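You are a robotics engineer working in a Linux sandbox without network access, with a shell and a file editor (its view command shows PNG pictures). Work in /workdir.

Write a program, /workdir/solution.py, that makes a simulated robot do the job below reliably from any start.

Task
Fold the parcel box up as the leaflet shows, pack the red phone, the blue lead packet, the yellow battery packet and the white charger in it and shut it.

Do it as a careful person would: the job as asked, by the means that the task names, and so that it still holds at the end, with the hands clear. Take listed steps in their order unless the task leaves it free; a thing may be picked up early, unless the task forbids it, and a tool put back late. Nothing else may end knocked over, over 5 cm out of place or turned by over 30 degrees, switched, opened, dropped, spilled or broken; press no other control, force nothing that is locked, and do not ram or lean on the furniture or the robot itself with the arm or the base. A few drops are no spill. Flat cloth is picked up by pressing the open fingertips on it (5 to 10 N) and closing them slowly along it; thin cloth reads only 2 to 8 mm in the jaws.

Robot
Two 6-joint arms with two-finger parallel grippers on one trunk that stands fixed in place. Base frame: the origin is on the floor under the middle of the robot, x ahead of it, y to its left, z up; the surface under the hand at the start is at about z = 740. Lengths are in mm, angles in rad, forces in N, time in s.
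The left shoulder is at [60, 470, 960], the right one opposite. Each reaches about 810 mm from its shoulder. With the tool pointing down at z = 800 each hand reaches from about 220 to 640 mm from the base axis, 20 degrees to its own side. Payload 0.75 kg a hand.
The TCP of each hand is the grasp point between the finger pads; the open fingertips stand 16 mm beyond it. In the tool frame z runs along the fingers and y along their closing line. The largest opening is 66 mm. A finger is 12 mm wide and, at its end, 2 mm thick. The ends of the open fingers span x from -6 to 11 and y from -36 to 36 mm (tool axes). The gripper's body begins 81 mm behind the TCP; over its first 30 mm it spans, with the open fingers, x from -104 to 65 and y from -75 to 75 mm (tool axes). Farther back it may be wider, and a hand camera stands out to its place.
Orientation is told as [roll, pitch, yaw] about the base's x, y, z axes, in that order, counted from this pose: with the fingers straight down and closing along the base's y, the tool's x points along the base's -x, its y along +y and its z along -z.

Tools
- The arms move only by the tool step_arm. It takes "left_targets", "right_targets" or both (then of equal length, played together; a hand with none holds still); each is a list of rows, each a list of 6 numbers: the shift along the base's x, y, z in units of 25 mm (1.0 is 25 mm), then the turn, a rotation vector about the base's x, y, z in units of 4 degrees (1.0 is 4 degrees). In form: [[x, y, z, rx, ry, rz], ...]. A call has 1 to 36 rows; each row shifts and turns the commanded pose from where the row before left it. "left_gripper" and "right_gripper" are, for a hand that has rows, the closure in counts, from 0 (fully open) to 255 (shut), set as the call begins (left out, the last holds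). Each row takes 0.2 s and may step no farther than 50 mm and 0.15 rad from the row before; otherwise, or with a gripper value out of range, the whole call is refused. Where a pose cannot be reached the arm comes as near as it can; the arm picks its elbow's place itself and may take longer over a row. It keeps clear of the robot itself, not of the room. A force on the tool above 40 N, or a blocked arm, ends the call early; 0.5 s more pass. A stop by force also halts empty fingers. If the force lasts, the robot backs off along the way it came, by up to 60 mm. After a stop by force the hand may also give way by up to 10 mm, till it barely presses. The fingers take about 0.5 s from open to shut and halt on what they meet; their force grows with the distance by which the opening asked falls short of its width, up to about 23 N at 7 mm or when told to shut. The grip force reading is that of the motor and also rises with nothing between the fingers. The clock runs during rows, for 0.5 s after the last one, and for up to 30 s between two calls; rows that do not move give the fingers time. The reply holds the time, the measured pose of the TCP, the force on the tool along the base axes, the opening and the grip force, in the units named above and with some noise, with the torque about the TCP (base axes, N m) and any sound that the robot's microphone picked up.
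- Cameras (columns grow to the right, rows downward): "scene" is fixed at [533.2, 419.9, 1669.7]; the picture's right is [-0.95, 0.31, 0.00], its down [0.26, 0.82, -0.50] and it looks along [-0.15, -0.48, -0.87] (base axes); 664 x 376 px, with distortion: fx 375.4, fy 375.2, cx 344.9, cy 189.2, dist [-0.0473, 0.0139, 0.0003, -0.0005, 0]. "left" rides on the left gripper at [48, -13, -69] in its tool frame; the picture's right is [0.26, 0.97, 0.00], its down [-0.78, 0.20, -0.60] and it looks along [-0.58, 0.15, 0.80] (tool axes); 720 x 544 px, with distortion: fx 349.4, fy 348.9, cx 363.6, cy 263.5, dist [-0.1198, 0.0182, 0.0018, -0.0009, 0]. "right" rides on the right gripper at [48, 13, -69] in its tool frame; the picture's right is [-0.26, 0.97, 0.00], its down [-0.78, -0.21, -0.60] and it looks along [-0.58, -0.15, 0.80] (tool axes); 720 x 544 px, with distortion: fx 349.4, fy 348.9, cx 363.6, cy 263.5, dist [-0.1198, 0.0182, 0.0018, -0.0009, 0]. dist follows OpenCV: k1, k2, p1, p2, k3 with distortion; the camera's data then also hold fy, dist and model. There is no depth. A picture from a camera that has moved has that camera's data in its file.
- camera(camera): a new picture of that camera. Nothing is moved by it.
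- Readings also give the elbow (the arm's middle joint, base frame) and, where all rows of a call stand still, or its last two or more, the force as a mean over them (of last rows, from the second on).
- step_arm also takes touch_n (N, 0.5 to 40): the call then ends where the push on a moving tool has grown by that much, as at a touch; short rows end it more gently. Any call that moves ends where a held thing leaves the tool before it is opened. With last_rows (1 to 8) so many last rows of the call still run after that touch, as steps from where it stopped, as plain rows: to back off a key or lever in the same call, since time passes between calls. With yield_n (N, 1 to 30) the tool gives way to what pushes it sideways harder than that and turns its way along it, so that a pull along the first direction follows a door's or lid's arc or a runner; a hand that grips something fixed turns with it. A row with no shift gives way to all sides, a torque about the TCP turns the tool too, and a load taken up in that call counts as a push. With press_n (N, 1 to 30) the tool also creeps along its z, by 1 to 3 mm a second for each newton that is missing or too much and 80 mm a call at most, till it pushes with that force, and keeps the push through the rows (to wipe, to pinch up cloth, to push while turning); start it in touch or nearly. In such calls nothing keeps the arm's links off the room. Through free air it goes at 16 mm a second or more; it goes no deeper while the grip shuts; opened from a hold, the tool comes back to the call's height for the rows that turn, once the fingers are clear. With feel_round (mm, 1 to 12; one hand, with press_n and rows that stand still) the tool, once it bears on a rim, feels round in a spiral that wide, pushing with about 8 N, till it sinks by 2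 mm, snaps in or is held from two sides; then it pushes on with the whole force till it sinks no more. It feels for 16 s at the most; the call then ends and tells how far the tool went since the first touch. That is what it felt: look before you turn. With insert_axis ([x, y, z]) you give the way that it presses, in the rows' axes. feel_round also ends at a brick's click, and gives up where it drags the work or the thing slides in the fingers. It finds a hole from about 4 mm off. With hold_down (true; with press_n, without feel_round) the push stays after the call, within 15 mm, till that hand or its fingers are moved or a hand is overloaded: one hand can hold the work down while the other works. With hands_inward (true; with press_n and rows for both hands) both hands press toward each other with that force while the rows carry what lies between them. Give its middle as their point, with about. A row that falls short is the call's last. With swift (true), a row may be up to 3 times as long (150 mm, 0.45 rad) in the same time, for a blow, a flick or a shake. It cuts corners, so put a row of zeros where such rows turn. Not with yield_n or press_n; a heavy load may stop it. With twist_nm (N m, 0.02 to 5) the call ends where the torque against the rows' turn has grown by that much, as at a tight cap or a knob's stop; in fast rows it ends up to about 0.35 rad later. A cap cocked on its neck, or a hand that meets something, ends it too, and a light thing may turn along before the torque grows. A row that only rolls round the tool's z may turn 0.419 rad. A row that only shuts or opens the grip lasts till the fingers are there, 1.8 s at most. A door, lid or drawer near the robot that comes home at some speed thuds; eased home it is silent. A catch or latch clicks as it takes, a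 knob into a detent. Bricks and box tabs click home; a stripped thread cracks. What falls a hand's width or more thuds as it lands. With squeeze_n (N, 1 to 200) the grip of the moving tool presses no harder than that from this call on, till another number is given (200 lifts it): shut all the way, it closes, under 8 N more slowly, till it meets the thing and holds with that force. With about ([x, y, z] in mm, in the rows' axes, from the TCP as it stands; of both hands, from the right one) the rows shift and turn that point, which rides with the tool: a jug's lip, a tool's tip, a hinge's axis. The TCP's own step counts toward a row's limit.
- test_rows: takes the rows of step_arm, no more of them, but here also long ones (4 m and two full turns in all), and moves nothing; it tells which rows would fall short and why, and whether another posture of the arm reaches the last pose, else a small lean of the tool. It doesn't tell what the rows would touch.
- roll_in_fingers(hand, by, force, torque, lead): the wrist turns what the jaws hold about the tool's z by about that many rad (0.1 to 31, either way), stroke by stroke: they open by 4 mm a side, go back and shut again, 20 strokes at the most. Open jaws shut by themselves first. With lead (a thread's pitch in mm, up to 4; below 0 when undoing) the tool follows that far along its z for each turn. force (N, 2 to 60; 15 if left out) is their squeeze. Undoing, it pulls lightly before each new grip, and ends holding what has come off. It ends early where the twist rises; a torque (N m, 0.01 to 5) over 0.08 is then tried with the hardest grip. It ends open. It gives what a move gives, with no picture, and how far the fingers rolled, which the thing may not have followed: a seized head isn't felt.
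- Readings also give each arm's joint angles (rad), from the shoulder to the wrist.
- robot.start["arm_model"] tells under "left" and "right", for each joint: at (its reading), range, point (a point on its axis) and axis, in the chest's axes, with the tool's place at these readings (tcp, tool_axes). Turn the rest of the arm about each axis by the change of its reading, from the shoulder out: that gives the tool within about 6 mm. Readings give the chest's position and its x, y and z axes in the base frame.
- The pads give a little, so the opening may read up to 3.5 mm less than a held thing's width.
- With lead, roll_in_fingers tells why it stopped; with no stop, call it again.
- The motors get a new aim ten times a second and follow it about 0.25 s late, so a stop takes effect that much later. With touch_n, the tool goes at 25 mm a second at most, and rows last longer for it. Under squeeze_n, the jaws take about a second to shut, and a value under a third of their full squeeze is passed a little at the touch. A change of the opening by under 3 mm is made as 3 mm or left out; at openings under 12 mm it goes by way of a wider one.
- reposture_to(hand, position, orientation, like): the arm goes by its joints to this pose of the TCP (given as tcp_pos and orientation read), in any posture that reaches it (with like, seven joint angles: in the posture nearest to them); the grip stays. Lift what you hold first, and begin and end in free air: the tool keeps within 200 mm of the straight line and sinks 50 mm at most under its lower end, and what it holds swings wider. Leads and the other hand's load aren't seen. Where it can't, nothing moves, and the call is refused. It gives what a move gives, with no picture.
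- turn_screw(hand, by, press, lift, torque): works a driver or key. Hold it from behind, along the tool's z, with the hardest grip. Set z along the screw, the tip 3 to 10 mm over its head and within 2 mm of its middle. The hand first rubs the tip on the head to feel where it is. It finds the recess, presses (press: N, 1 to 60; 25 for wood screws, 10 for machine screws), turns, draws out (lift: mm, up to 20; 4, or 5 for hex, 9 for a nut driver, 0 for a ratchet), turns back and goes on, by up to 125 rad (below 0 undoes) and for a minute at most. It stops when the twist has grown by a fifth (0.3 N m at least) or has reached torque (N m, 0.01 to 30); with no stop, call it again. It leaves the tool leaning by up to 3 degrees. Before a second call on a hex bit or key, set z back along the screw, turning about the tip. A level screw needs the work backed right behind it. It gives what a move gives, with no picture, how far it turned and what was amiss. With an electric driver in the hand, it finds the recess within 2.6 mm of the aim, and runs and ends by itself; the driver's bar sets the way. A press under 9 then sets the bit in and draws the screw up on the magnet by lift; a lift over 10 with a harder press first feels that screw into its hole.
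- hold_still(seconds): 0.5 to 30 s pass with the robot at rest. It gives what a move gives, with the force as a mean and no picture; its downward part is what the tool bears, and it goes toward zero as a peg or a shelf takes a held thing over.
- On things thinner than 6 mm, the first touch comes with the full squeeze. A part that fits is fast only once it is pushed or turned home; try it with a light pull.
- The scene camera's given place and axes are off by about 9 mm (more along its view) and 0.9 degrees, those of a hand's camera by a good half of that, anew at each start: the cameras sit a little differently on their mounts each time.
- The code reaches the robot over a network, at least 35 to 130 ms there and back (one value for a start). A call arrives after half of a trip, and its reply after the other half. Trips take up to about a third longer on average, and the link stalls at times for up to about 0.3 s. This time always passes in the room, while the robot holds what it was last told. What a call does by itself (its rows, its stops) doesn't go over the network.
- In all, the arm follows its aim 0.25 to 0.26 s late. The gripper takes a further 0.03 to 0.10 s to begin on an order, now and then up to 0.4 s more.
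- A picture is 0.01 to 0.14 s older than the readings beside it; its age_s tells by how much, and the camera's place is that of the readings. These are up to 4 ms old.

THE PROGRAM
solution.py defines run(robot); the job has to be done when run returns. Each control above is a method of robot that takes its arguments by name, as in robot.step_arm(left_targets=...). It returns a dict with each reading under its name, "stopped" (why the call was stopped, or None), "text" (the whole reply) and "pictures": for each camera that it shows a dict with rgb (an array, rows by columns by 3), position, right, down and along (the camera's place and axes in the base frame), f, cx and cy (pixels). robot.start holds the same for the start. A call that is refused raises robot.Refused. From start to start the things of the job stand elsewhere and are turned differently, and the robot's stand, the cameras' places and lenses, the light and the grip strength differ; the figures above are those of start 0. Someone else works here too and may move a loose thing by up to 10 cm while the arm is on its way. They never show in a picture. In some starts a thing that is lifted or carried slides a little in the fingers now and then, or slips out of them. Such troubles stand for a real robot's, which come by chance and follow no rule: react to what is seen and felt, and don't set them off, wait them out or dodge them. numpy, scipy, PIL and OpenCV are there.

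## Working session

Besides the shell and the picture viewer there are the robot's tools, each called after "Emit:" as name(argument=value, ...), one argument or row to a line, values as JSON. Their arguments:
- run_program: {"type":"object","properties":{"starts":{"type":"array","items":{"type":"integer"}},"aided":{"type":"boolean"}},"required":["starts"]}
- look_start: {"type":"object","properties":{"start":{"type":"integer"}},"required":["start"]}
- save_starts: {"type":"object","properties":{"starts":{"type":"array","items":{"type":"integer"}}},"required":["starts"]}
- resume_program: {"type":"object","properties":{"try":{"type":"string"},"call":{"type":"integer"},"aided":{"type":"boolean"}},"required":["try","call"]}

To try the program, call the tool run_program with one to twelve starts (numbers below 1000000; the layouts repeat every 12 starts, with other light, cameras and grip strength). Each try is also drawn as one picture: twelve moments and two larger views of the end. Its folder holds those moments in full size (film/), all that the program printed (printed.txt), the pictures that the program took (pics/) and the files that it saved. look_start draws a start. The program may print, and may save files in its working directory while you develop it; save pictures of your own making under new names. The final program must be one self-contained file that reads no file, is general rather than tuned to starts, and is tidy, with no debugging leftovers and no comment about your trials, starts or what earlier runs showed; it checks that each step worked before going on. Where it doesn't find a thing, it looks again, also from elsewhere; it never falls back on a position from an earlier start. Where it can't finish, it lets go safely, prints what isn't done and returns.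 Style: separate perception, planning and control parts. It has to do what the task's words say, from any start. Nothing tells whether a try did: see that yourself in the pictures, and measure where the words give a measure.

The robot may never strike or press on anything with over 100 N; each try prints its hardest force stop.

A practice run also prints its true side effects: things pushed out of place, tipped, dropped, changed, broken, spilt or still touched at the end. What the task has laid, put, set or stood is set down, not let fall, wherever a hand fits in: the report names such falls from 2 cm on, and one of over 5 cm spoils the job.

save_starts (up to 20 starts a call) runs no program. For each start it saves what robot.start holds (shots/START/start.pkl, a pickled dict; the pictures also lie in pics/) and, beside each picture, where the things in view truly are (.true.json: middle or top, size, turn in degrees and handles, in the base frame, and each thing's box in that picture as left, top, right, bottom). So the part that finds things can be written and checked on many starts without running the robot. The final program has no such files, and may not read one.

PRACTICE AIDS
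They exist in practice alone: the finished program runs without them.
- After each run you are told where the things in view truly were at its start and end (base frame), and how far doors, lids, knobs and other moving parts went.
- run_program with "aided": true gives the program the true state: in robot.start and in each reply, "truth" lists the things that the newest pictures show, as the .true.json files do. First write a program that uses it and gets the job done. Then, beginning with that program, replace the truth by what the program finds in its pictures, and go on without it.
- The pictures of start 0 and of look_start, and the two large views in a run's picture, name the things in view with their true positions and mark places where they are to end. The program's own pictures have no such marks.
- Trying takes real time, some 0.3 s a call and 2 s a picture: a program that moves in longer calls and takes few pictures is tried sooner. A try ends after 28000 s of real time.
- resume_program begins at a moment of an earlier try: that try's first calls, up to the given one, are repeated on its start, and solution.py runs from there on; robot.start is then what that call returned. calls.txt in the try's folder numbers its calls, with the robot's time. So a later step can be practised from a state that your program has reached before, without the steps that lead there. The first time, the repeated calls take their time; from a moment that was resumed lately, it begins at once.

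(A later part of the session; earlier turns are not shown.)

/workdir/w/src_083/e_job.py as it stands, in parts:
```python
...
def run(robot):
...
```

Emit:
run_program(
  starts=[96,97,98,99,100,101,102,103,104,105,106,107],
)

```text
start 96: the program ran to its end; ended at 1400 s after 556 calls; force stops 0; side effects: none; picture: runs/083_start96/film.png
truly, at the start (base frame, mm): parcel box middle [303.0, -151.0, 741.0], turned 115.0 degrees; red phone middle [639.0, 120.0, 748.0], turned 115.0 degrees; parcel box inside top [302.0, -152.0, 743.0], turned 115.0 degrees; blue lead packet middle [553.0, 205.0, 750.0], turned 30.0 degrees; yellow battery packet middle [612.0, -126.0, 748.0], turned -28.0 degrees; white charger middle [531.0, 45.0, 752.0], turned -153.0 degrees; parcel box left front ear middle [455.0, -223.0, 741.0], turned to -0.0 degrees (shut 90.0, open 0.0); parcel box left side middle [358.0, -268.0, 741.0], turned to 0.0 degrees (shut 90.0, open 0.0); parcel box front wall middle [402.0, -105.0, 741.0], turned to -0.0 degrees (shut 90.0, open 0.0); box leaflet middle [605.0, -436.0, 873.0], turned -131.0 degrees; parcel box left back ear middle [261.0, -314.0, 741.0], turned to 0.0 degrees (shut 90.0, open 0.0); parcel box wall top middle [430.0, -92.0, 741.0], turned to -0.0 degrees (shut 90.0, open 0.0); parcel box inner wall middle [458.0, -79.0, 741.0], turned to -0.0 degrees (shut 90.0, open 0.0); parcel box back wall middle [204.0, -198.0, 741.0], turned to -0.0 degrees (shut 90.0, open 0.0); parcel box right front ear middle [346.0, 11.0, 741.0], turned to -0.0 degrees (shut 90.0, open 0.0); parcel box left lid wing middle [157.0, -350.0, 741.0], turned to 0.0 degrees (shut 90.0, open 0.0)
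truly, at the end (base frame, mm): parcel box middle [410.0, 25.0, 741.0], turned 170.0 degrees; parcel box inside top [410.0, 23.0, 743.0], turned 170.0 degrees; box leaflet middle [605.0, -436.0, 873.0], turned -131.0 degrees
truly, parts that move: parcel box left front ear turns from 90 (shut) to 0 (open) degrees: -0 at the start, -59.2 to 156 on the way, 89.6 at the end; parcel box left side turns from 90 (shut) to 0 (open) degrees: 0 at the start, -0.1 to 155.1 on the way, 89.7 at the end; parcel box front wall turns from 90 (shut) to 0 (open) degrees: -0 at the start, -0.2 to 90.6 on the way, 89.5 at the end; parcel box left back ear turns from 90 (shut) to 0 (open) degrees: 0 at the start, -59.1 to 155.6 on the way, 89.5 at the end; parcel box wall top turns from 90 (shut) to 0 (open) degrees: -0 at the start, -0 to 86.2 on the way, 85.2 at the end; parcel box inner wall turns from 90 (shut) to 0 (open) degrees: -0 at the start, -3.7 to 154.6 on the way, 94.1 at the end; parcel box back wall turns from 90 (shut) to 0 (open) degrees: -0 at the start, -1.2 to 90.4 on the way, 87.9 at the end; parcel box right front ear turns from 90 (shut) to 0 (open) degrees: -0 at the start, -61.9 to 155.7 on the way, 89.6 at the end
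The box is packed and shut.

start 97: the program ran to its end; ended at 1118 s after 455 calls; force stops 1, the hardest at 40 N; side effects: none; picture: runs/083_start97/film.png
truly, at the start (base frame, mm): parcel box middle [444.0, -54.0, 741.0], turned -171.0 degrees; red phone middle [352.0, 239.0, 748.0], turned -94.0 degrees; parcel box inside top [444.0, -55.0, 743.0], turned -171.0 degrees; blue lead packet middle [389.0, 373.0, 750.0], turned 129.0 degrees; yellow battery packet middle [508.0, 243.0, 748.0], turned 152.0 degrees; white charger middle [536.0, 360.0, 752.0], turned 126.0 degrees; parcel box right side middle [316.0, -75.0, 741.0], turned to 0.0 degrees (shut 90.0, open 0.0); parcel box right front ear middle [299.0, 32.0, 741.0], turned to -0.0 degrees (shut 90.0, open 0.0); parcel box front wall middle [426.0, 54.0, 741.0], turned to -0.0 degrees (shut 90.0, open 0.0); parcel box right back ear middle [334.0, -181.0, 741.0], turned to 0.0 degrees (shut 90.0, open 0.0); parcel box wall top middle [421.0, 85.0, 741.0], turned to -0.0 degrees (shut 90.0, open 0.0); parcel box back wall middle [462.0, -161.0, 741.0], turned to -0.0 degrees (shut 90.0, open 0.0); parcel box inner wall middle [416.0, 115.0, 741.0], turned to -0.0 degrees (shut 90.0, open 0.0); parcel box left side middle [571.0, -33.0, 741.0], turned to 0.0 degrees (shut 90.0, open 0.0); parcel box left front ear middle [554.0, 74.0, 741.0], turned to -0.0 degrees (shut 90.0, open 0.0); parcel box right lid wing middle [362.0, -287.0, 741.0], turned to 0.0 degrees (shut 90.0, open 0.0)
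truly, at the end (base frame, mm): parcel box middle [404.0, 64.0, 741.0], turned 176.0 degrees; parcel box inside top [404.0, 63.0, 743.0], turned 176.0 degrees; parcel box wall top middle [410.0, 143.0, 797.0], turned to 83.6 degrees (shut 90.0, open 0.0)
truly, parts that move: parcel box right side turns from 90 (shut) to 0 (open) degrees: 0 at the start, 0 to 149.8 on the way, 89.1 at the end; parcel box right front ear turns from 90 (shut) to 0 (open) degrees: -0 at the start, -40.6 to 155.3 on the way, 89.6 at the end; parcel box front wall turns from 90 (shut) to 0 (open) degrees: -0 at the start, -0.2 to 90.5 on the way, 89.5 at the end; parcel box right back ear turns from 90 (shut) to 0 (open) degrees: 0 at the start, -40.6 to 155.5 on the way, 89.8 at the end; parcel box wall top turns from 90 (shut) to 0 (open) degrees: -0 at the start, -0.2 to 84.8 on the way, 83.6 at the end; parcel box back wall turns from 90 (shut) to 0 (open) degrees: -0 at the start, -0.9 to 90.5 on the way, 87.8 at the end; parcel box inner wall turns from 90 (shut) to 0 (open) degrees: -0 at the start, -2.1 to 154.6 on the way, 95.6 at the end; parcel box left side turns from 90 (shut) to 0 (open) degrees: 0 at the start, 0 to 156.3 on the way, 89.7 at the end
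Trying again: stopped in row 10 (left hand): the force on the tool passed its limit at 40 N.
The box is packed and shut.

start 98: the program ran to its end; ended at 1277 s after 526 calls; force stops 1, the hardest at 40 N; side effects: none; picture: runs/083_start98/film.png
truly, at the start (base frame, mm): parcel box middle [350.0, -34.0, 741.0], turned 162.0 degrees; red phone middle [313.0, 240.0, 748.0], turned -107.0 degrees; parcel box inside top [350.0, -36.0, 743.0], turned 162.0 degrees; blue lead packet middle [403.0, 370.0, 750.0], turned -160.0 degrees; yellow battery packet middle [568.0, 298.0, 748.0], turned 94.0 degrees; white charger middle [436.0, 222.0, 752.0], turned -42.0 degrees; parcel box inner wall middle [401.0, 128.0, 741.0], turned to -0.0 degrees (shut 90.0, open 0.0); parcel box right side middle [227.0, 5.0, 741.0], turned to -0.0 degrees (shut 90.0, open 0.0); parcel box right front ear middle [259.0, 107.0, 741.0], turned to -0.0 degrees (shut 90.0, open 0.0); parcel box front wall middle [383.0, 70.0, 741.0], turned to -0.0 degrees (shut 90.0, open 0.0); parcel box wall top middle [392.0, 99.0, 741.0], turned to -0.0 degrees (shut 90.0, open 0.0); parcel box right back ear middle [195.0, -98.0, 741.0], turned to 0.0 degrees (shut 90.0, open 0.0); parcel box back wall middle [317.0, -138.0, 741.0], turned to -0.0 degrees (shut 90.0, open 0.0); parcel box left side middle [473.0, -73.0, 741.0], turned to 0.0 degrees (shut 90.0, open 0.0); parcel box left front ear middle [505.0, 29.0, 741.0], turned to -0.0 degrees (shut 90.0, open 0.0); parcel box left back ear middle [441.0, -176.0, 741.0], turned to 0.0 degrees (shut 90.0, open 0.0)
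truly, at the end (base frame, mm): parcel box middle [393.0, 78.0, 741.0], turned -179.0 degrees; parcel box inside top [393.0, 76.0, 743.0], turned -179.0 degrees; parcel box wall top middle [391.0, 156.0, 797.0], turned to 82.2 degrees (shut 90.0, open 0.0); parcel box front wall middle [391.0, 159.0, 769.0], turned to 89.5 degrees (shut 90.0, open 0.0)
truly, parts that move: parcel box inner wall turns from 90 (shut) to 0 (open) degrees: -0 at the start, -4.4 to 154.6 on the way, 97 at the end; parcel box right side turns from 90 (shut) to 0 (open) degrees: -0 at the start, -0 to 152.3 on the way, 89.7 at the end; parcel box right front ear turns from 90 (shut) to 0 (open) degrees: -0 at the start, -49.5 to 156.7 on the way, 89.6 at the end; parcel box front wall turns from 90 (shut) to 0 (open) degrees: -0 at the start, -0.2 to 90.6 on the way, 89.5 at the end; parcel box wall top turns from 90 (shut) to 0 (open) degrees: -0 at the start, -0.1 to 83.1 on the way, 82.2 at the end; parcel box right back ear turns from 90 (shut) to 0 (open) degrees: 0 at the start, -49.4 to 156.5 on the way, 89.5 at the end; parcel box back wall turns from 90 (shut) to 0 (open) degrees: -0 at the start, -1 to 90.5 on the way, 87.9 at the end; parcel box left side turns from 90 (shut) to 0 (open) degrees: 0 at the start, 0 to 157.6 on the way, 90 at the end
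Trying again: stopped in row 9 (left hand): the force on the tool passed its limit at 40 N.
Trying again: the fingers missed the yellow battery packet.
Trying again: the yellow battery packet has been moved.
The box is packed and shut.

start 99: the program ran to its end; ended at 1163 s after 475 calls; force stops 0; side effects: none; picture: runs/083_start99/film.png
truly, at the start (base frame, mm): parcel box middle [401.0, -126.0, 741.0], turned -155.0 degrees; red phone middle [287.0, 128.0, 748.0], turned -112.0 degrees; parcel box inside top [402.0, -127.0, 743.0], turned -155.0 degrees; blue lead packet middle [357.0, 233.0, 750.0], turned -67.0 degrees; yellow battery packet middle [460.0, 168.0, 748.0], turned -28.0 degrees; white charger middle [515.0, 287.0, 752.0], turned -12.0 degrees; parcel box inner wall middle [328.0, 28.0, 741.0], turned to -0.0 degrees (shut 90.0, open 0.0); parcel box right front ear middle [239.0, -84.0, 741.0], turned to -0.0 degrees (shut 90.0, open 0.0); parcel box wall top middle [341.0, 1.0, 741.0], turned to -0.0 degrees (shut 90.0, open 0.0); parcel box left front ear middle [472.0, 26.0, 741.0], turned to -0.0 degrees (shut 90.0, open 0.0); parcel box front wall middle [355.0, -27.0, 741.0], turned to -0.0 degrees (shut 90.0, open 0.0); parcel box right side middle [284.0, -181.0, 741.0], turned to 0.0 degrees (shut 90.0, open 0.0); parcel box right back ear middle [330.0, -278.0, 741.0], turned to 0.0 degrees (shut 90.0, open 0.0); parcel box back wall middle [448.0, -225.0, 741.0], turned to -0.0 degrees (shut 90.0, open 0.0); parcel box left side middle [518.0, -71.0, 741.0], turned to 0.0 degrees (shut 90.0, open 0.0); parcel box left back ear middle [564.0, -168.0, 741.0], turned to 0.0 degrees (shut 90.0, open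 0.0)
truly, at the end (base frame, mm): parcel box inside top [380.0, 47.0, 743.0], turned -173.0 degrees; parcel box wall top middle [371.0, 126.0, 797.0], turned to 85.1 degrees (shut 90.0, open 0.0)
truly, parts that move: parcel box inner wall turns from 90 (shut) to 0 (open) degrees: -0 at the start, -4.8 to 154.6 on the way, 94.1 at the end; parcel box right front ear turns from 90 (shut) to 0 (open) degrees: -0 at the start, -37.4 to 155.4 on the way, 89.6 at the end; parcel box wall top turns from 90 (shut) to 0 (open) degrees: -0 at the start, -0 to 86 on the way, 85.1 at the end; parcel box left front ear turns from 90 (shut) to 0 (open) degrees: -0 at the start, -65.2 to 155.9 on the way, 89.6 at the end; parcel box front wall turns from 90 (shut) to 0 (open) degrees: -0 at the start, -0.2 to 90.6 on the way, 89.5 at the end; parcel box right side turns from 90 (shut) to 0 (open) degrees: 0 at the start, 0 to 149.2 on the way, 89 at the end; parcel box right back ear turns from 90 (shut) to 0 (open) degrees: 0 at the start, -37.3 to 156.1 on the way, 89.8 at the end; parcel box back wall turns from 90 (shut) to 0 (open) degrees: -0 at the start, -1.2 to 90.5 on the way, 87.9 at the end
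The box is packed and shut.

start 100: the program ran to its end; ended at 1161 s after 463 calls; force stops 0; side effects: none; picture: runs/083_start100/film.png
truly, at the start (base frame, mm): parcel box middle [411.0, -31.0, 741.0], turned 153.0 degrees; red phone middle [316.0, 262.0, 748.0], turned -175.0 degrees; parcel box inside top [410.0, -33.0, 743.0], turned 153.0 degrees; blue lead packet middle [455.0, 350.0, 750.0], turned -151.0 degrees; yellow battery packet middle [593.0, 163.0, 748.0], turned -94.0 degrees; white charger middle [544.0, 335.0, 752.0], turned 88.0 degrees; parcel box right side middle [296.0, 27.0, 741.0], turned to 0.0 degrees (shut 90.0, open 0.0); parcel box right back ear middle [247.0, -69.0, 741.0], turned to 0.0 degrees (shut 90.0, open 0.0); parcel box back wall middle [362.0, -128.0, 741.0], turned to -0.0 degrees (shut 90.0, open 0.0); parcel box right front ear middle [345.0, 123.0, 741.0], turned to -0.0 degrees (shut 90.0, open 0.0); parcel box right lid wing middle [208.0, -171.0, 741.0], turned to 0.0 degrees (shut 90.0, open 0.0); parcel box front wall middle [460.0, 66.0, 741.0], turned to -0.0 degrees (shut 90.0, open 0.0); parcel box wall top middle [474.0, 94.0, 741.0], turned to -0.0 degrees (shut 90.0, open 0.0); parcel box lid middle [315.0, -221.0, 741.0], turned to -0.0 degrees (shut 90.0, open 0.0); parcel box inner wall middle [488.0, 121.0, 741.0], turned to -0.0 degrees (shut 90.0, open 0.0); parcel box left side middle [526.0, -89.0, 741.0], turned to 0.0 degrees (shut 90.0, open 0.0)
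truly, at the end (base frame, mm): parcel box middle [415.0, 74.0, 741.0], turned 173.0 degrees; parcel box inside top [415.0, 73.0, 743.0], turned 173.0 degrees; parcel box wall top middle [424.0, 152.0, 797.0], turned to 86.1 degrees (shut 90.0, open 0.0)
truly, parts that move: parcel box right side turns from 90 (shut) to 0 (open) degrees: 0 at the start, 0 to 150.3 on the way, 89 at the end; parcel box right back ear turns from 90 (shut) to 0 (open) degrees: 0 at the start, -42.1 to 157.3 on the way, 89.8 at the end; parcel box back wall turns from 90 (shut) to 0 (open) degrees: -0 at the start, -1.1 to 90.5 on the way, 87.9 at the end; parcel box right front ear turns from 90 (shut) to 0 (open) degrees: -0 at the start, -42.1 to 155 on the way, 89.6 at the end; parcel box right lid wing turns from 90 (shut) to 0 (open) degrees: 0 at the start, 0 to 162.6 on the way, 94.8 at the end; parcel box front wall turns from 90 (shut) to 0 (open) degrees: -0 at the start, -0.2 to 90.6 on the way, 89.5 at the end; parcel box wall top turns from 90 (shut) to 0 (open) degrees: -0 at the start, -0.2 to 87.1 on the way, 86.1 at the end; parcel box lid turns from 90 (shut) to 0 (open) degrees: -0 at the start, -0.2 to 94.1 on the way, 94.1 at the end
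Trying again: the left wing can't be made out.
Trying again: the right hand can't reach the work.
The box is packed and shut.

start 101: the program ran to its end; ended at 1146 s after 484 calls; force stops 0; side effects: none; picture: runs/083_start101/film.png
truly, at the start (base frame, mm): parcel box middle [348.0, -112.0, 741.0], turned -169.0 degrees; red phone middle [316.0, 163.0, 748.0], turned -101.0 degrees; parcel box inside top [348.0, -114.0, 743.0], turned -169.0 degrees; blue lead packet middle [278.0, 288.0, 750.0], turned 45.0 degrees; yellow battery packet middle [455.0, 115.0, 748.0], turned 37.0 degrees; white charger middle [397.0, 389.0, 752.0], turned -83.0 degrees; parcel box front wall middle [327.0, -5.0, 741.0], turned to -0.0 degrees (shut 90.0, open 0.0); parcel box wall top middle [321.0, 25.0, 741.0], turned to -0.0 degrees (shut 90.0, open 0.0); parcel box right front ear middle [201.0, -31.0, 741.0], turned to -0.0 degrees (shut 90.0, open 0.0); parcel box inner wall middle [316.0, 55.0, 741.0], turned to -0.0 degrees (shut 90.0, open 0.0); parcel box right side middle [221.0, -137.0, 741.0], turned to 0.0 degrees (shut 90.0, open 0.0); parcel box left front ear middle [454.0, 18.0, 741.0], turned to -0.0 degrees (shut 90.0, open 0.0); parcel box left side middle [475.0, -88.0, 741.0], turned to 0.0 degrees (shut 90.0, open 0.0); parcel box back wall middle [368.0, -220.0, 741.0], turned to -0.0 degrees (shut 90.0, open 0.0); parcel box right back ear middle [241.0, -242.0, 741.0], turned to 0.0 degrees (shut 90.0, open 0.0); parcel box left back ear middle [495.0, -194.0, 741.0], turned to 0.0 degrees (shut 90.0, open 0.0)
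truly, at the end (base frame, mm): parcel box middle [397.0, 70.0, 741.0], turned -178.0 degrees; parcel box inside top [397.0, 68.0, 743.0], turned -178.0 degrees; parcel box wall top middle [395.0, 149.0, 797.0], turned to 85.4 degrees (shut 90.0, open 0.0)
truly, parts that move: parcel box front wall turns from 90 (shut) to 0 (open) degrees: -0 at the start, -0.2 to 90.6 on the way, 89.5 at the end; parcel box wall top turns from 90 (shut) to 0 (open) degrees: -0 at the start, -0.2 to 86.2 on the way, 85.4 at the end; parcel box right front ear turns from 90 (shut) to 0 (open) degrees: -0 at the start, -39.3 to 158.1 on the way, 89.6 at the end; parcel box inner wall turns from 90 (shut) to 0 (open) degrees: -0 at the start, -5.6 to 154.6 on the way, 93.8 at the end; parcel box right side turns from 90 (shut) to 0 (open) degrees: 0 at the start, 0 to 149.4 on the way, 89 at the end; parcel box left front ear turns from 90 (shut) to 0 (open) degrees: -0 at the start, -65.9 to 157.5 on the way, 89.6 at the end; parcel box left side turns from 90 (shut) to 0 (open) degrees: 0 at the start, 0 to 157.3 on the way, 89.7 at the end; parcel box back wall turns from 90 (shut) to 0 (open) degrees: -0 at the start, -1 to 90.5 on the way, 87.9 at the end
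Trying again: the fingers missed the blue lead packet.
Trying again: the blue lead packet has been moved.
The box is packed and shut.

start 102: the program ran to its end; ended at 1094 s after 456 calls; force stops 0; side effects: none; picture: runs/083_start102/film.png
truly, at the start (base frame, mm): parcel box middle [346.0, -171.0, 741.0], turned -177.0 degrees; red phone middle [323.0, 135.0, 748.0], turned -68.0 degrees; parcel box inside top [346.0, -172.0, 743.0], turned -177.0 degrees; blue lead packet middle [306.0, 265.0, 750.0], turned 157.0 degrees; yellow battery packet middle [513.0, 137.0, 748.0], turned -102.0 degrees; white charger middle [434.0, 358.0, 752.0], turned -176.0 degrees; parcel box front wall middle [341.0, -61.0, 741.0], turned to -0.0 degrees (shut 90.0, open 0.0); parcel box wall top middle [339.0, -31.0, 741.0], turned to -0.0 degrees (shut 90.0, open 0.0); parcel box inner wall middle [338.0, 0.0, 741.0], turned to -0.0 degrees (shut 90.0, open 0.0); parcel box left front ear middle [470.0, -57.0, 741.0], turned to -0.0 degrees (shut 90.0, open 0.0); parcel box left side middle [475.0, -164.0, 741.0], turned to 0.0 degrees (shut 90.0, open 0.0); parcel box right side middle [217.0, -177.0, 741.0], turned to 0.0 degrees (shut 90.0, open 0.0); parcel box back wall middle [351.0, -280.0, 741.0], turned to -0.0 degrees (shut 90.0, open 0.0); parcel box left back ear middle [480.0, -272.0, 741.0], turned to 0.0 degrees (shut 90.0, open 0.0); parcel box right back ear middle [222.0, -284.0, 741.0], turned to 0.0 degrees (shut 90.0, open 0.0); parcel box lid middle [356.0, -384.0, 741.0], turned to 0.0 degrees (shut 90.0, open 0.0)
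truly, at the end (base frame, mm): parcel box middle [393.0, 64.0, 741.0], turned -178.0 degrees; parcel box inside top [393.0, 62.0, 743.0], turned -178.0 degrees; parcel box wall top middle [391.0, 142.0, 797.0], turned to 82.4 degrees (shut 90.0, open 0.0)
truly, parts that move: parcel box front wall turns from 90 (shut) to 0 (open) degrees: -0 at the start, -0.2 to 90.6 on the way, 89.5 at the end; parcel box wall top turns from 90 (shut) to 0 (open) degrees: -0 at the start, -0 to 83.5 on the way, 82.4 at the end; parcel box inner wall turns from 90 (shut) to 0 (open) degrees: -0 at the start, -4 to 154.6 on the way, 96.8 at the end; parcel box left front ear turns from 90 (shut) to 0 (open) degrees: -0 at the start, -61.5 to 155.4 on the way, 89.6 at the end; parcel box left side turns from 90 (shut) to 0 (open) degrees: 0 at the start, 0 to 155.6 on the way, 89.7 at the end; parcel box right side turns from 90 (shut) to 0 (open) degrees: 0 at the start, 0 to 152.1 on the way, 89.7 at the end; parcel box back wall turns from 90 (shut) to 0 (open) degrees: -0 at the start, -1.1 to 90.5 on the way, 87.9 at the end; parcel box left back ear turns from 90 (shut) to 0 (open) degrees: 0 at the start, -61.5 to 156.1 on the way, 89.5 at the end
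The box is packed and shut.

start 103: the program ran to its end; ended at 1133 s after 469 calls; force stops 1, the hardest at 40 N; side effects: none; picture: runs/083_start103/film.png
truly, at the start (base frame, mm): parcel box middle [374.0, -13.0, 741.0], turned -173.0 degrees; red phone middle [289.0, 369.0, 748.0], turned -99.0 degrees; parcel box inside top [375.0, -14.0, 743.0], turned -173.0 degrees; blue lead packet middle [414.0, 263.0, 750.0], turned 144.0 degrees; yellow battery packet middle [570.0, 366.0, 748.0], turned 21.0 degrees; white charger middle [302.0, 276.0, 752.0], turned 53.0 degrees; parcel box right side middle [246.0, -28.0, 741.0], turned to 0.0 degrees (shut 90.0, open 0.0); parcel box right front ear middle [233.0, 79.0, 741.0], turned to -0.0 degrees (shut 90.0, open 0.0); parcel box right back ear middle [259.0, -135.0, 741.0], turned to 0.0 degrees (shut 90.0, open 0.0); parcel box front wall middle [361.0, 96.0, 741.0], turned to -0.0 degrees (shut 90.0, open 0.0); parcel box back wall middle [387.0, -121.0, 741.0], turned to -0.0 degrees (shut 90.0, open 0.0); parcel box wall top middle [358.0, 127.0, 741.0], turned to -0.0 degrees (shut 90.0, open 0.0); parcel box inner wall middle [354.0, 157.0, 741.0], turned to -0.0 degrees (shut 90.0, open 0.0); parcel box left side middle [503.0, 3.0, 741.0], turned to 0.0 degrees (shut 90.0, open 0.0); parcel box right lid wing middle [283.0, -242.0, 741.0], turned to 0.0 degrees (shut 90.0, open 0.0); parcel box left front ear middle [490.0, 110.0, 741.0], turned to -0.0 degrees (shut 90.0, open 0.0)
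truly, at the end (base frame, mm): parcel box middle [399.0, 66.0, 741.0], turned 179.0 degrees; parcel box inside top [399.0, 64.0, 743.0], turned 179.0 degrees; parcel box wall top middle [400.0, 145.0, 797.0], turned to 84.2 degrees (shut 90.0, open 0.0)
truly, parts that move: parcel box right side turns from 90 (shut) to 0 (open) degrees: 0 at the start, 0 to 149.8 on the way, 89.3 at the end; parcel box right front ear turns from 90 (shut) to 0 (open) degrees: -0 at the start, -39.9 to 155.4 on the way, 89.6 at the end; parcel box right back ear turns from 90 (shut) to 0 (open) degrees: 0 at the start, -39.9 to 156.4 on the way, 89.5 at the end; parcel box front wall turns from 90 (shut) to 0 (open) degrees: -0 at the start, -0.2 to 90.6 on the way, 89.5 at the end; parcel box back wall turns from 90 (shut) to 0 (open) degrees: -0 at the start, -0.7 to 90.5 on the way, 87.8 at the end; parcel box wall top turns from 90 (shut) to 0 (open) degrees: -0 at the start, -0 to 85.5 on the way, 84.2 at the end; parcel box inner wall turns from 90 (shut) to 0 (open) degrees: -0 at the start, -5.4 to 154.6 on the way, 95.1 at the end; parcel box left side turns from 90 (shut) to 0 (open) degrees: 0 at the start, 0 to 157.5 on the way, 89.7 at the end
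Trying again: stopped in row 11 (left hand): the force on the tool passed its limit at 40 N.
Trying again: the fingers missed the red phone.
Trying again: the red phone has been moved.
The box is packed and shut.

start 104: the program ran to its end; ended at 1348 s after 539 calls; force stops 0; side effects: none; picture: runs/083_start104/film.png
truly, at the start (base frame, mm): parcel box middle [379.0, -165.0, 741.0], turned 166.0 degrees; red phone middle [420.0, 102.0, 748.0], turned -102.0 degrees; parcel box inside top [379.0, -167.0, 743.0], turned 166.0 degrees; blue lead packet middle [426.0, 278.0, 750.0], turned 21.0 degrees; yellow battery packet middle [565.0, 122.0, 748.0], turned -43.0 degrees; white charger middle [275.0, 238.0, 752.0], turned -142.0 degrees; parcel box right front ear middle [279.0, -30.0, 741.0], turned to -0.0 degrees (shut 90.0, open 0.0); parcel box right side middle [254.0, -135.0, 741.0], turned to 0.0 degrees (shut 90.0, open 0.0); parcel box front wall middle [405.0, -59.0, 741.0], turned to -0.0 degrees (shut 90.0, open 0.0); parcel box wall top middle [412.0, -29.0, 741.0], turned to -0.0 degrees (shut 90.0, open 0.0); parcel box inner wall middle [419.0, 1.0, 741.0], turned to -0.0 degrees (shut 90.0, open 0.0); parcel box right back ear middle [229.0, -239.0, 741.0], turned to 0.0 degrees (shut 90.0, open 0.0); parcel box back wall middle [354.0, -271.0, 741.0], turned to -0.0 degrees (shut 90.0, open 0.0); parcel box left front ear middle [530.0, -91.0, 741.0], turned to -0.0 degrees (shut 90.0, open 0.0); parcel box left side middle [505.0, -195.0, 741.0], turned to 0.0 degrees (shut 90.0, open 0.0); parcel box right lid wing middle [214.0, -348.0, 741.0], turned to 0.0 degrees (shut 90.0, open 0.0)
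truly, at the end (base frame, mm): parcel box inside top [404.0, 54.0, 743.0], turned 173.0 degrees; parcel box wall top middle [414.0, 134.0, 797.0], turned to 88.6 degrees (shut 90.0, open 0.0)
truly, parts that move: parcel box right front ear turns from 90 (shut) to 0 (open) degrees: -0 at the start, -27.9 to 155.9 on the way, 89.6 at the end; parcel box right side turns from 90 (shut) to 0 (open) degrees: 0 at the start, 0 to 146.9 on the way, 89.1 at the end; parcel box front wall turns from 90 (shut) to 0 (open) degrees: -0 at the start, -0.3 to 90.6 on the way, 89.5 at the end; parcel box wall top turns from 90 (shut) to 0 (open) degrees: -0 at the start, -0.1 to 89.4 on the way, 88.6 at the end; parcel box inner wall turns from 90 (shut) to 0 (open) degrees: -0 at the start, -5.8 to 154.6 on the way, 90.7 at the end; parcel box right back ear turns from 90 (shut) to 0 (open) degrees: 0 at the start, -27.9 to 156.6 on the way, 89.7 at the end; parcel box back wall turns from 90 (shut) to 0 (open) degrees: -0 at the start, -1.3 to 90.5 on the way, 87.9 at the end; parcel box left front ear turns from 90 (shut) to 0 (open) degrees: -0 at the start, -69.5 to 156.2 on the way, 89.6 at the end
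The box is packed and shut.

start 105: the program ran to its end; ended at 1126 s after 467 calls; force stops 0; side effects: none; picture: runs/083_start105/film.png
truly, at the start (base frame, mm): parcel box middle [432.0, -58.0, 741.0], turned 178.0 degrees; red phone middle [352.0, 243.0, 748.0], turned -120.0 degrees; parcel box inside top [432.0, -60.0, 743.0], turned 178.0 degrees; blue lead packet middle [475.0, 364.0, 750.0], turned 57.0 degrees; yellow battery packet middle [589.0, 261.0, 748.0], turned 152.0 degrees; white charger middle [463.0, 276.0, 752.0], turned 46.0 degrees; parcel box right side middle [303.0, -53.0, 741.0], turned to 0.0 degrees (shut 90.0, open 0.0); parcel box right front ear middle [307.0, 55.0, 741.0], turned to -0.0 degrees (shut 90.0, open 0.0); parcel box right back ear middle [298.0, -160.0, 741.0], turned to 0.0 degrees (shut 90.0, open 0.0); parcel box front wall middle [436.0, 51.0, 741.0], turned to -0.0 degrees (shut 90.0, open 0.0); parcel box wall top middle [437.0, 82.0, 741.0], turned to -0.0 degrees (shut 90.0, open 0.0); parcel box back wall middle [427.0, -167.0, 741.0], turned to -0.0 degrees (shut 90.0, open 0.0); parcel box inner wall middle [438.0, 112.0, 741.0], turned to -0.0 degrees (shut 90.0, open 0.0); parcel box right lid wing middle [305.0, -270.0, 741.0], turned to 0.0 degrees (shut 90.0, open 0.0); parcel box left side middle [561.0, -63.0, 741.0], turned to 0.0 degrees (shut 90.0, open 0.0); parcel box lid middle [423.0, -271.0, 741.0], turned to 0.0 degrees (shut 90.0, open 0.0)
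truly, at the end (base frame, mm): parcel box inside top [404.0, 59.0, 743.0], turned 175.0 degrees; parcel box wall top middle [411.0, 139.0, 797.0], turned to 81.8 degrees (shut 90.0, open 0.0)
truly, parts that move: parcel box right side turns from 90 (shut) to 0 (open) degrees: 0 at the start, 0 to 152.2 on the way, 90.1 at the end; parcel box right front ear turns from 90 (shut) to 0 (open) degrees: -0 at the start, -49.2 to 156.6 on the way, 89.6 at the end; parcel box right back ear turns from 90 (shut) to 0 (open) degrees: 0 at the start, -49.1 to 156.3 on the way, 89.5 at the end; parcel box front wall turns from 90 (shut) to 0 (open) degrees: -0 at the start, -0.2 to 90.6 on the way, 89.5 at the end; parcel box wall top turns from 90 (shut) to 0 (open) degrees: -0 at the start, -0 to 82.8 on the way, 81.8 at the end; parcel box back wall turns from 90 (shut) to 0 (open) degrees: -0 at the start, -1.3 to 90.5 on the way, 87.9 at the end; parcel box inner wall turns from 90 (shut) to 0 (open) degrees: -0 at the start, -6.9 to 154.6 on the way, 97.4 at the end; parcel box right lid wing turns from 90 (shut) to 0 (open) degrees: 0 at the start, 0 to 164.7 on the way, 96.4 at the end
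The box is packed and shut.

start 106: the program ran to its end; ended at 1145 s after 462 calls; force stops 0; side effects: none; picture: runs/083_start106/film.png
truly, at the start (base frame, mm): parcel box middle [449.0, -155.0, 741.0], turned -150.0 degrees; red phone middle [376.0, 125.0, 748.0], turned -96.0 degrees; parcel box inside top [450.0, -157.0, 743.0], turned -150.0 degrees; blue lead packet middle [428.0, 242.0, 750.0], turned -59.0 degrees; yellow battery packet middle [541.0, 215.0, 748.0], turned 153.0 degrees; white charger middle [325.0, 251.0, 752.0], turned -58.0 degrees; parcel box front wall middle [394.0, -61.0, 741.0], turned to -0.0 degrees (shut 90.0, open 0.0); parcel box right front ear middle [283.0, -126.0, 741.0], turned to -0.0 degrees (shut 90.0, open 0.0); parcel box wall top middle [379.0, -34.0, 741.0], turned to -0.0 degrees (shut 90.0, open 0.0); parcel box inner wall middle [364.0, -8.0, 741.0], turned to -0.0 degrees (shut 90.0, open 0.0); parcel box right side middle [337.0, -220.0, 741.0], turned to 0.0 degrees (shut 90.0, open 0.0); parcel box left front ear middle [507.0, 2.0, 741.0], turned to -0.0 degrees (shut 90.0, open 0.0); parcel box left side middle [561.0, -91.0, 741.0], turned to 0.0 degrees (shut 90.0, open 0.0); parcel box right back ear middle [391.0, -313.0, 741.0], turned to 0.0 degrees (shut 90.0, open 0.0); parcel box back wall middle [503.0, -250.0, 741.0], turned to -0.0 degrees (shut 90.0, open 0.0); parcel box left back ear middle [614.0, -184.0, 741.0], turned to 0.0 degrees (shut 90.0, open 0.0)
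truly, at the end (base frame, mm): parcel box inside top [394.0, 66.0, 743.0], turned -179.0 degrees; parcel box wall top middle [393.0, 146.0, 797.0], turned to 88.2 degrees (shut 90.0, open 0.0)
truly, parts that move: parcel box front wall turns from 90 (shut) to 0 (open) degrees: -0 at the start, -0.2 to 90.6 on the way, 89.5 at the end; parcel box right front ear turns from 90 (shut) to 0 (open) degrees: -0 at the start, -44.1 to 154.6 on the way, 89.6 at the end; parcel box wall top turns from 90 (shut) to 0 (open) degrees: -0 at the start, -0.1 to 90.2 on the way, 88.2 at the end; parcel box inner wall turns from 90 (shut) to 0 (open) degrees: -0 at the start, -3.5 to 154.6 on the way, 91.1 at the end; parcel box right side turns from 90 (shut) to 0 (open) degrees: 0 at the start, 0 to 150.7 on the way, 89.1 at the end; parcel box left front ear turns from 90 (shut) to 0 (open) degrees: -0 at the start, -67.5 to 155.6 on the way, 89.6 at the end; parcel box left side turns from 90 (shut) to 0 (open) degrees: 0 at the start, 0 to 157.4 on the way, 89.7 at the end; parcel box right back ear turns from 90 (shut) to 0 (open) degrees: 0 at the start, -44 to 155.8 on the way, 89.9 at the end
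The box is packed and shut.

start 107: the program ran to its end; ended at 1120 s after 462 calls; force stops 0; side effects: none; picture: runs/083_start107/film.png
truly, at the start (base frame, mm): parcel box middle [430.0, -116.0, 741.0], turned 178.0 degrees; red phone middle [404.0, 221.0, 748.0], turned 88.0 degrees; parcel box inside top [430.0, -118.0, 743.0], turned 178.0 degrees; blue lead packet middle [608.0, 268.0, 750.0], turned 153.0 degrees; yellow battery packet middle [577.0, 161.0, 748.0], turned 170.0 degrees; white charger middle [546.0, 387.0, 752.0], turned -101.0 degrees; parcel box right side middle [301.0, -111.0, 741.0], turned to 0.0 degrees (shut 90.0, open 0.0); parcel box right front ear middle [305.0, -4.0, 741.0], turned to -0.0 degrees (shut 90.0, open 0.0); parcel box front wall middle [434.0, -7.0, 741.0], turned to -0.0 degrees (shut 90.0, open 0.0); parcel box wall top middle [436.0, 24.0, 741.0], turned to -0.0 degrees (shut 90.0, open 0.0); parcel box right back ear middle [298.0, -219.0, 741.0], turned to 0.0 degrees (shut 90.0, open 0.0); parcel box inner wall middle [437.0, 54.0, 741.0], turned to -0.0 degrees (shut 90.0, open 0.0); parcel box back wall middle [427.0, -225.0, 741.0], turned to -0.0 degrees (shut 90.0, open 0.0); parcel box left side middle [560.0, -121.0, 741.0], turned to 0.0 degrees (shut 90.0, open 0.0); parcel box left front ear middle [563.0, -13.0, 741.0], turned to -0.0 degrees (shut 90.0, open 0.0); parcel box right lid wing middle [305.0, -328.0, 741.0], turned to 0.0 degrees (shut 90.0, open 0.0)
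truly, at the end (base frame, mm): parcel box middle [425.0, 73.0, 741.0], turned 174.0 degrees; parcel box inside top [425.0, 71.0, 743.0], turned 174.0 degrees; parcel box wall top middle [433.0, 151.0, 797.0], turned to 86.3 degrees (shut 90.0, open 0.0)
truly, parts that move: parcel box right side turns from 90 (shut) to 0 (open) degrees: 0 at the start, 0 to 151.3 on the way, 89.6 at the end; parcel box right front ear turns from 90 (shut) to 0 (open) degrees: -0 at the start, -46 to 157.5 on the way, 89.6 at the end; parcel box front wall turns from 90 (shut) to 0 (open) degrees: -0 at the start, -0.2 to 90.6 on the way, 89.5 at the end; parcel box wall top turns from 90 (shut) to 0 (open) degrees: -0 at the start, -0 to 87.8 on the way, 86.3 at the end; parcel box right back ear turns from 90 (shut) to 0 (open) degrees: 0 at the start, -45.9 to 155.9 on the way, 89.5 at the end; parcel box inner wall turns from 90 (shut) to 0 (open) degrees: -0 at the start, -2.9 to 154.6 on the way, 92.9 at the end; parcel box back wall turns from 90 (shut) to 0 (open) degrees: -0 at the start, -0.9 to 90.5 on the way, 87.8 at the end; parcel box left side turns from 90 (shut) to 0 (open) degrees: 0 at the start, 0 to 158.3 on the way, 89.7 at the end
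Trying again: the fingers missed the red phone.
Trying again: the red phone has been moved.
The box is packed and shut.
```

```bash
cd /workdir; cat dev/ends.py; python dev/ends.py 083
```

```text
"""python dev/ends.py RUN: the packed box and the last picture of each start"""
import sys,glob,cv2,numpy as np
ims=[]
for d in sorted(glob.glob(f'/workdir/runs/{sys.argv[1]}_start*'),key=lambda d:int(d.split('start')[1])):
    fs=sorted(glob.glob(d+'/pics/*.png'),key=lambda f:int(f.split('/')[-1].split('_')[0])); row=[]
    def col(f):
        h,s,v=np.moveaxis(cv2.cvtColor(cv2.imread(f),cv2.COLOR_BGR2HSV).astype(int),2,0)
        return min(((h>95)&(h<120)&(s>130)&(v>60)).sum(),((h>19)&(h<32)&(s>170)&(v>90)).sum())
    late=fs[-32:-4]; c=[col(f) for f in late]; good=[f for f,k in zip(late,c) if k>.2*max(c)]
    for f in [good[-1],fs[-1]]:
        im=cv2.imread(f)[::-1,::-1][-350:,180:600]; im=cv2.resize(im,(252,210),interpolation=cv2.INTER_AREA)
        im=(255*(im/255)**.8).astype('u1'); cv2.putText(im,d.split('start')[1]+' '+f.split('/')[-1][:-4],(3,14),0,.45,(0,255,255),1,cv2.LINE_AA); row.append(im)
    ims.append(np.hstack(row))
while len(ims)%3: ims.append(0*ims[0])
cv2.imwrite('/workdir/w/a.png',np.vstack([np.hstack(ims[i:i+3]) for i in range(0,len(ims),3)]))
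```

View /workdir/w/a.png

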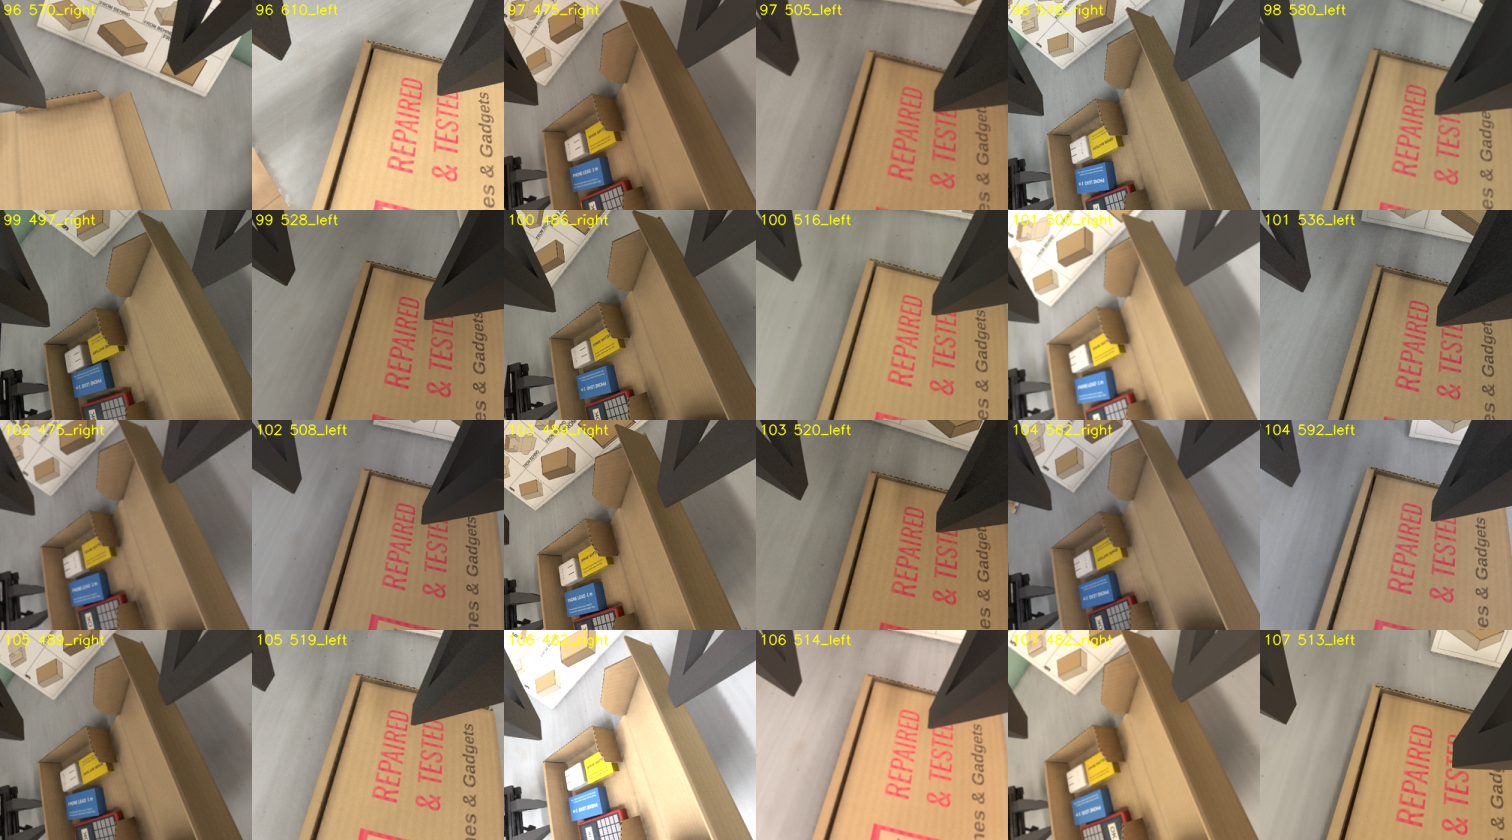

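View /workdir/runs/083_start100/film.png

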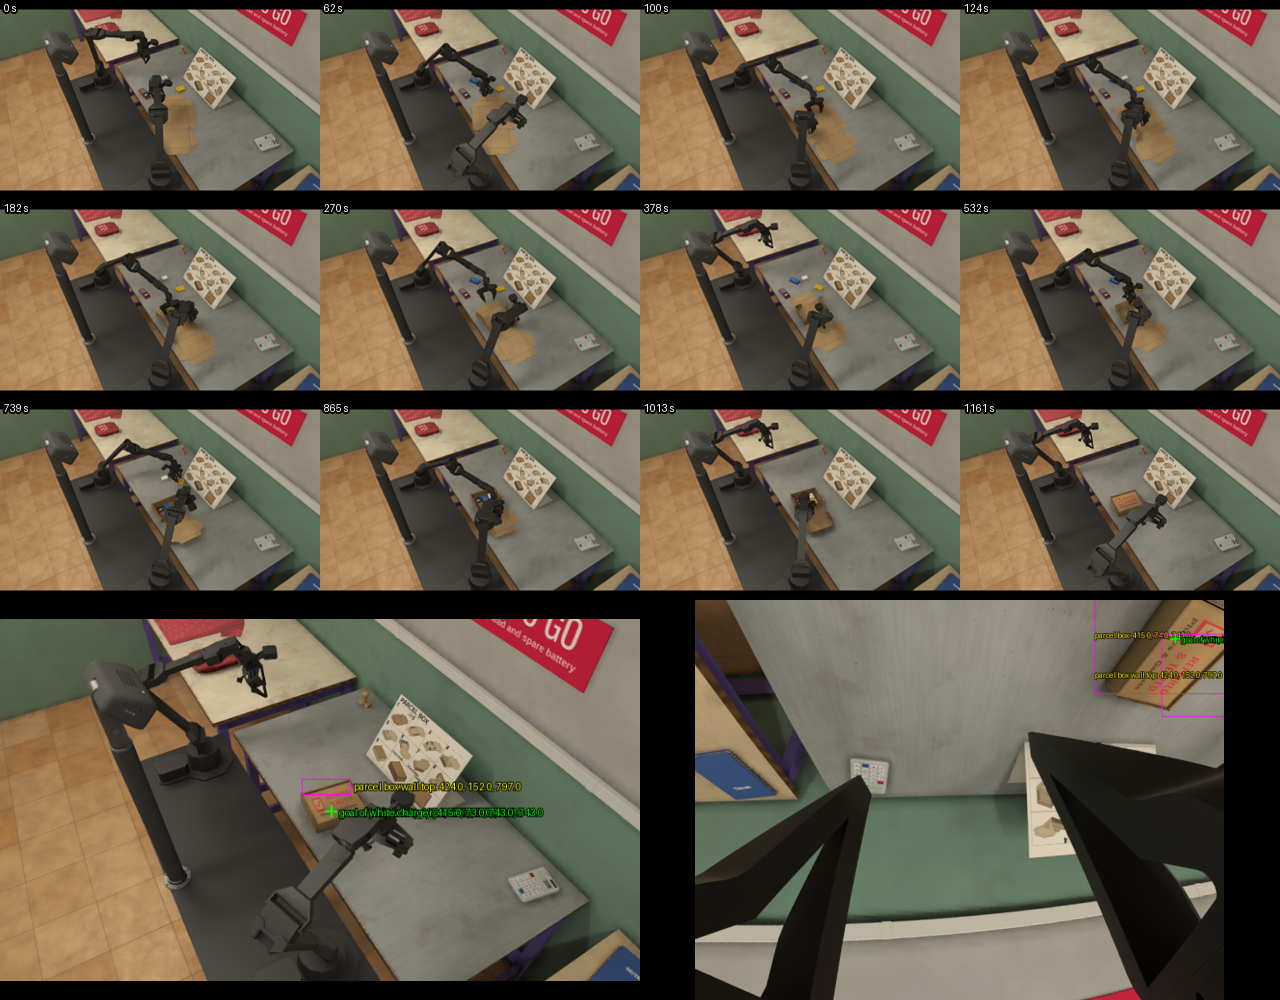

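```bash
cd /workdir; python - <<'E'
import glob,cv2,numpy as np
def sheet(run,sl,out):
    fs=sorted(glob.glob(f'/workdir/runs/{run}/pics/*.png'),key=lambda f:int(f.split('/')[-1].split('_')[0]))[sl]
    ims=[]
    for f in fs:
        im=cv2.resize(cv2.imread(f)[::-1,::-1],(300,227),interpolation=cv2.INTER_AREA); cv2.putText(im,run[-3:]+' '+f.split('/')[-1][:-4],(3,14),0,.45,(0,255,255),1,cv2.LINE_AA); ims.append(im)
    while len(ims)%6: ims.append(0*ims[0])
    return np.vstack([np.hstack(ims[i:i+6]) for i in range(0,len(ims),6)])
cv2.imwrite('/workdir/w/a.png',np.vstack([sheet('083_start96',slice(-18,-6),0),sheet('083_start100',slice(-36,-12),0)]))
E
tail -130 runs/083_start100/calls.txt | head -75 | cut -c1-90 | grep -v camera | head -60
```

```text
334 851.1 s step_arm
336 852.5 s step_arm
337 857.0 s step_arm
338 858.6 s step_arm
339 860.2 s step_arm
340 861.9 s step_arm
341 862.7 s step_arm
342 865.3 s step_arm
344 869.5 s step_arm
346 876.4 s step_arm
347 877.5 s step_arm
349 879.4 s step_arm
350 881.2 s step_arm
351 882.8 s step_arm
352 888.1 s step_arm
354 889.7 s step_arm
355 891.8 s step_arm
356 893.4 s step_arm
357 899.6 s step_arm
358 901.5 s step_arm
359 904.0 s step_arm
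361 908.8 s step_arm
363 912.2 s step_arm
365 915.2 s step_arm
367 917.4 s step_arm
369 921.4 s step_arm
371 925.6 s step_arm
373 929.3 s step_arm
375 932.8 s step_arm
377 937.1 s step_arm
378 940.3 s step_arm
380 943.2 s step_arm
382 946.3 s step_arm
383 947.9 s step_arm
384 949.7 s step_arm
385 955.3 s step_arm
387 956.7 s step_arm
388 961.2 s step_arm
389 962.8 s step_arm
390 964.4 s step_arm
391 966.0 s step_arm
392 967.6 s step_arm
393 969.3 s step_arm
394 970.9 s step_arm
395 972.5 s step_arm
396 973.3 s step_arm
397 976.0 s step_arm
399 982.5 s step_arm
401 984.4 s step_arm
402 992.2 s step_arm
403 994.9 s step_arm
405 1000.2 s step_arm
406 1005.0 s step_arm
407 1010.7 s step_arm
```

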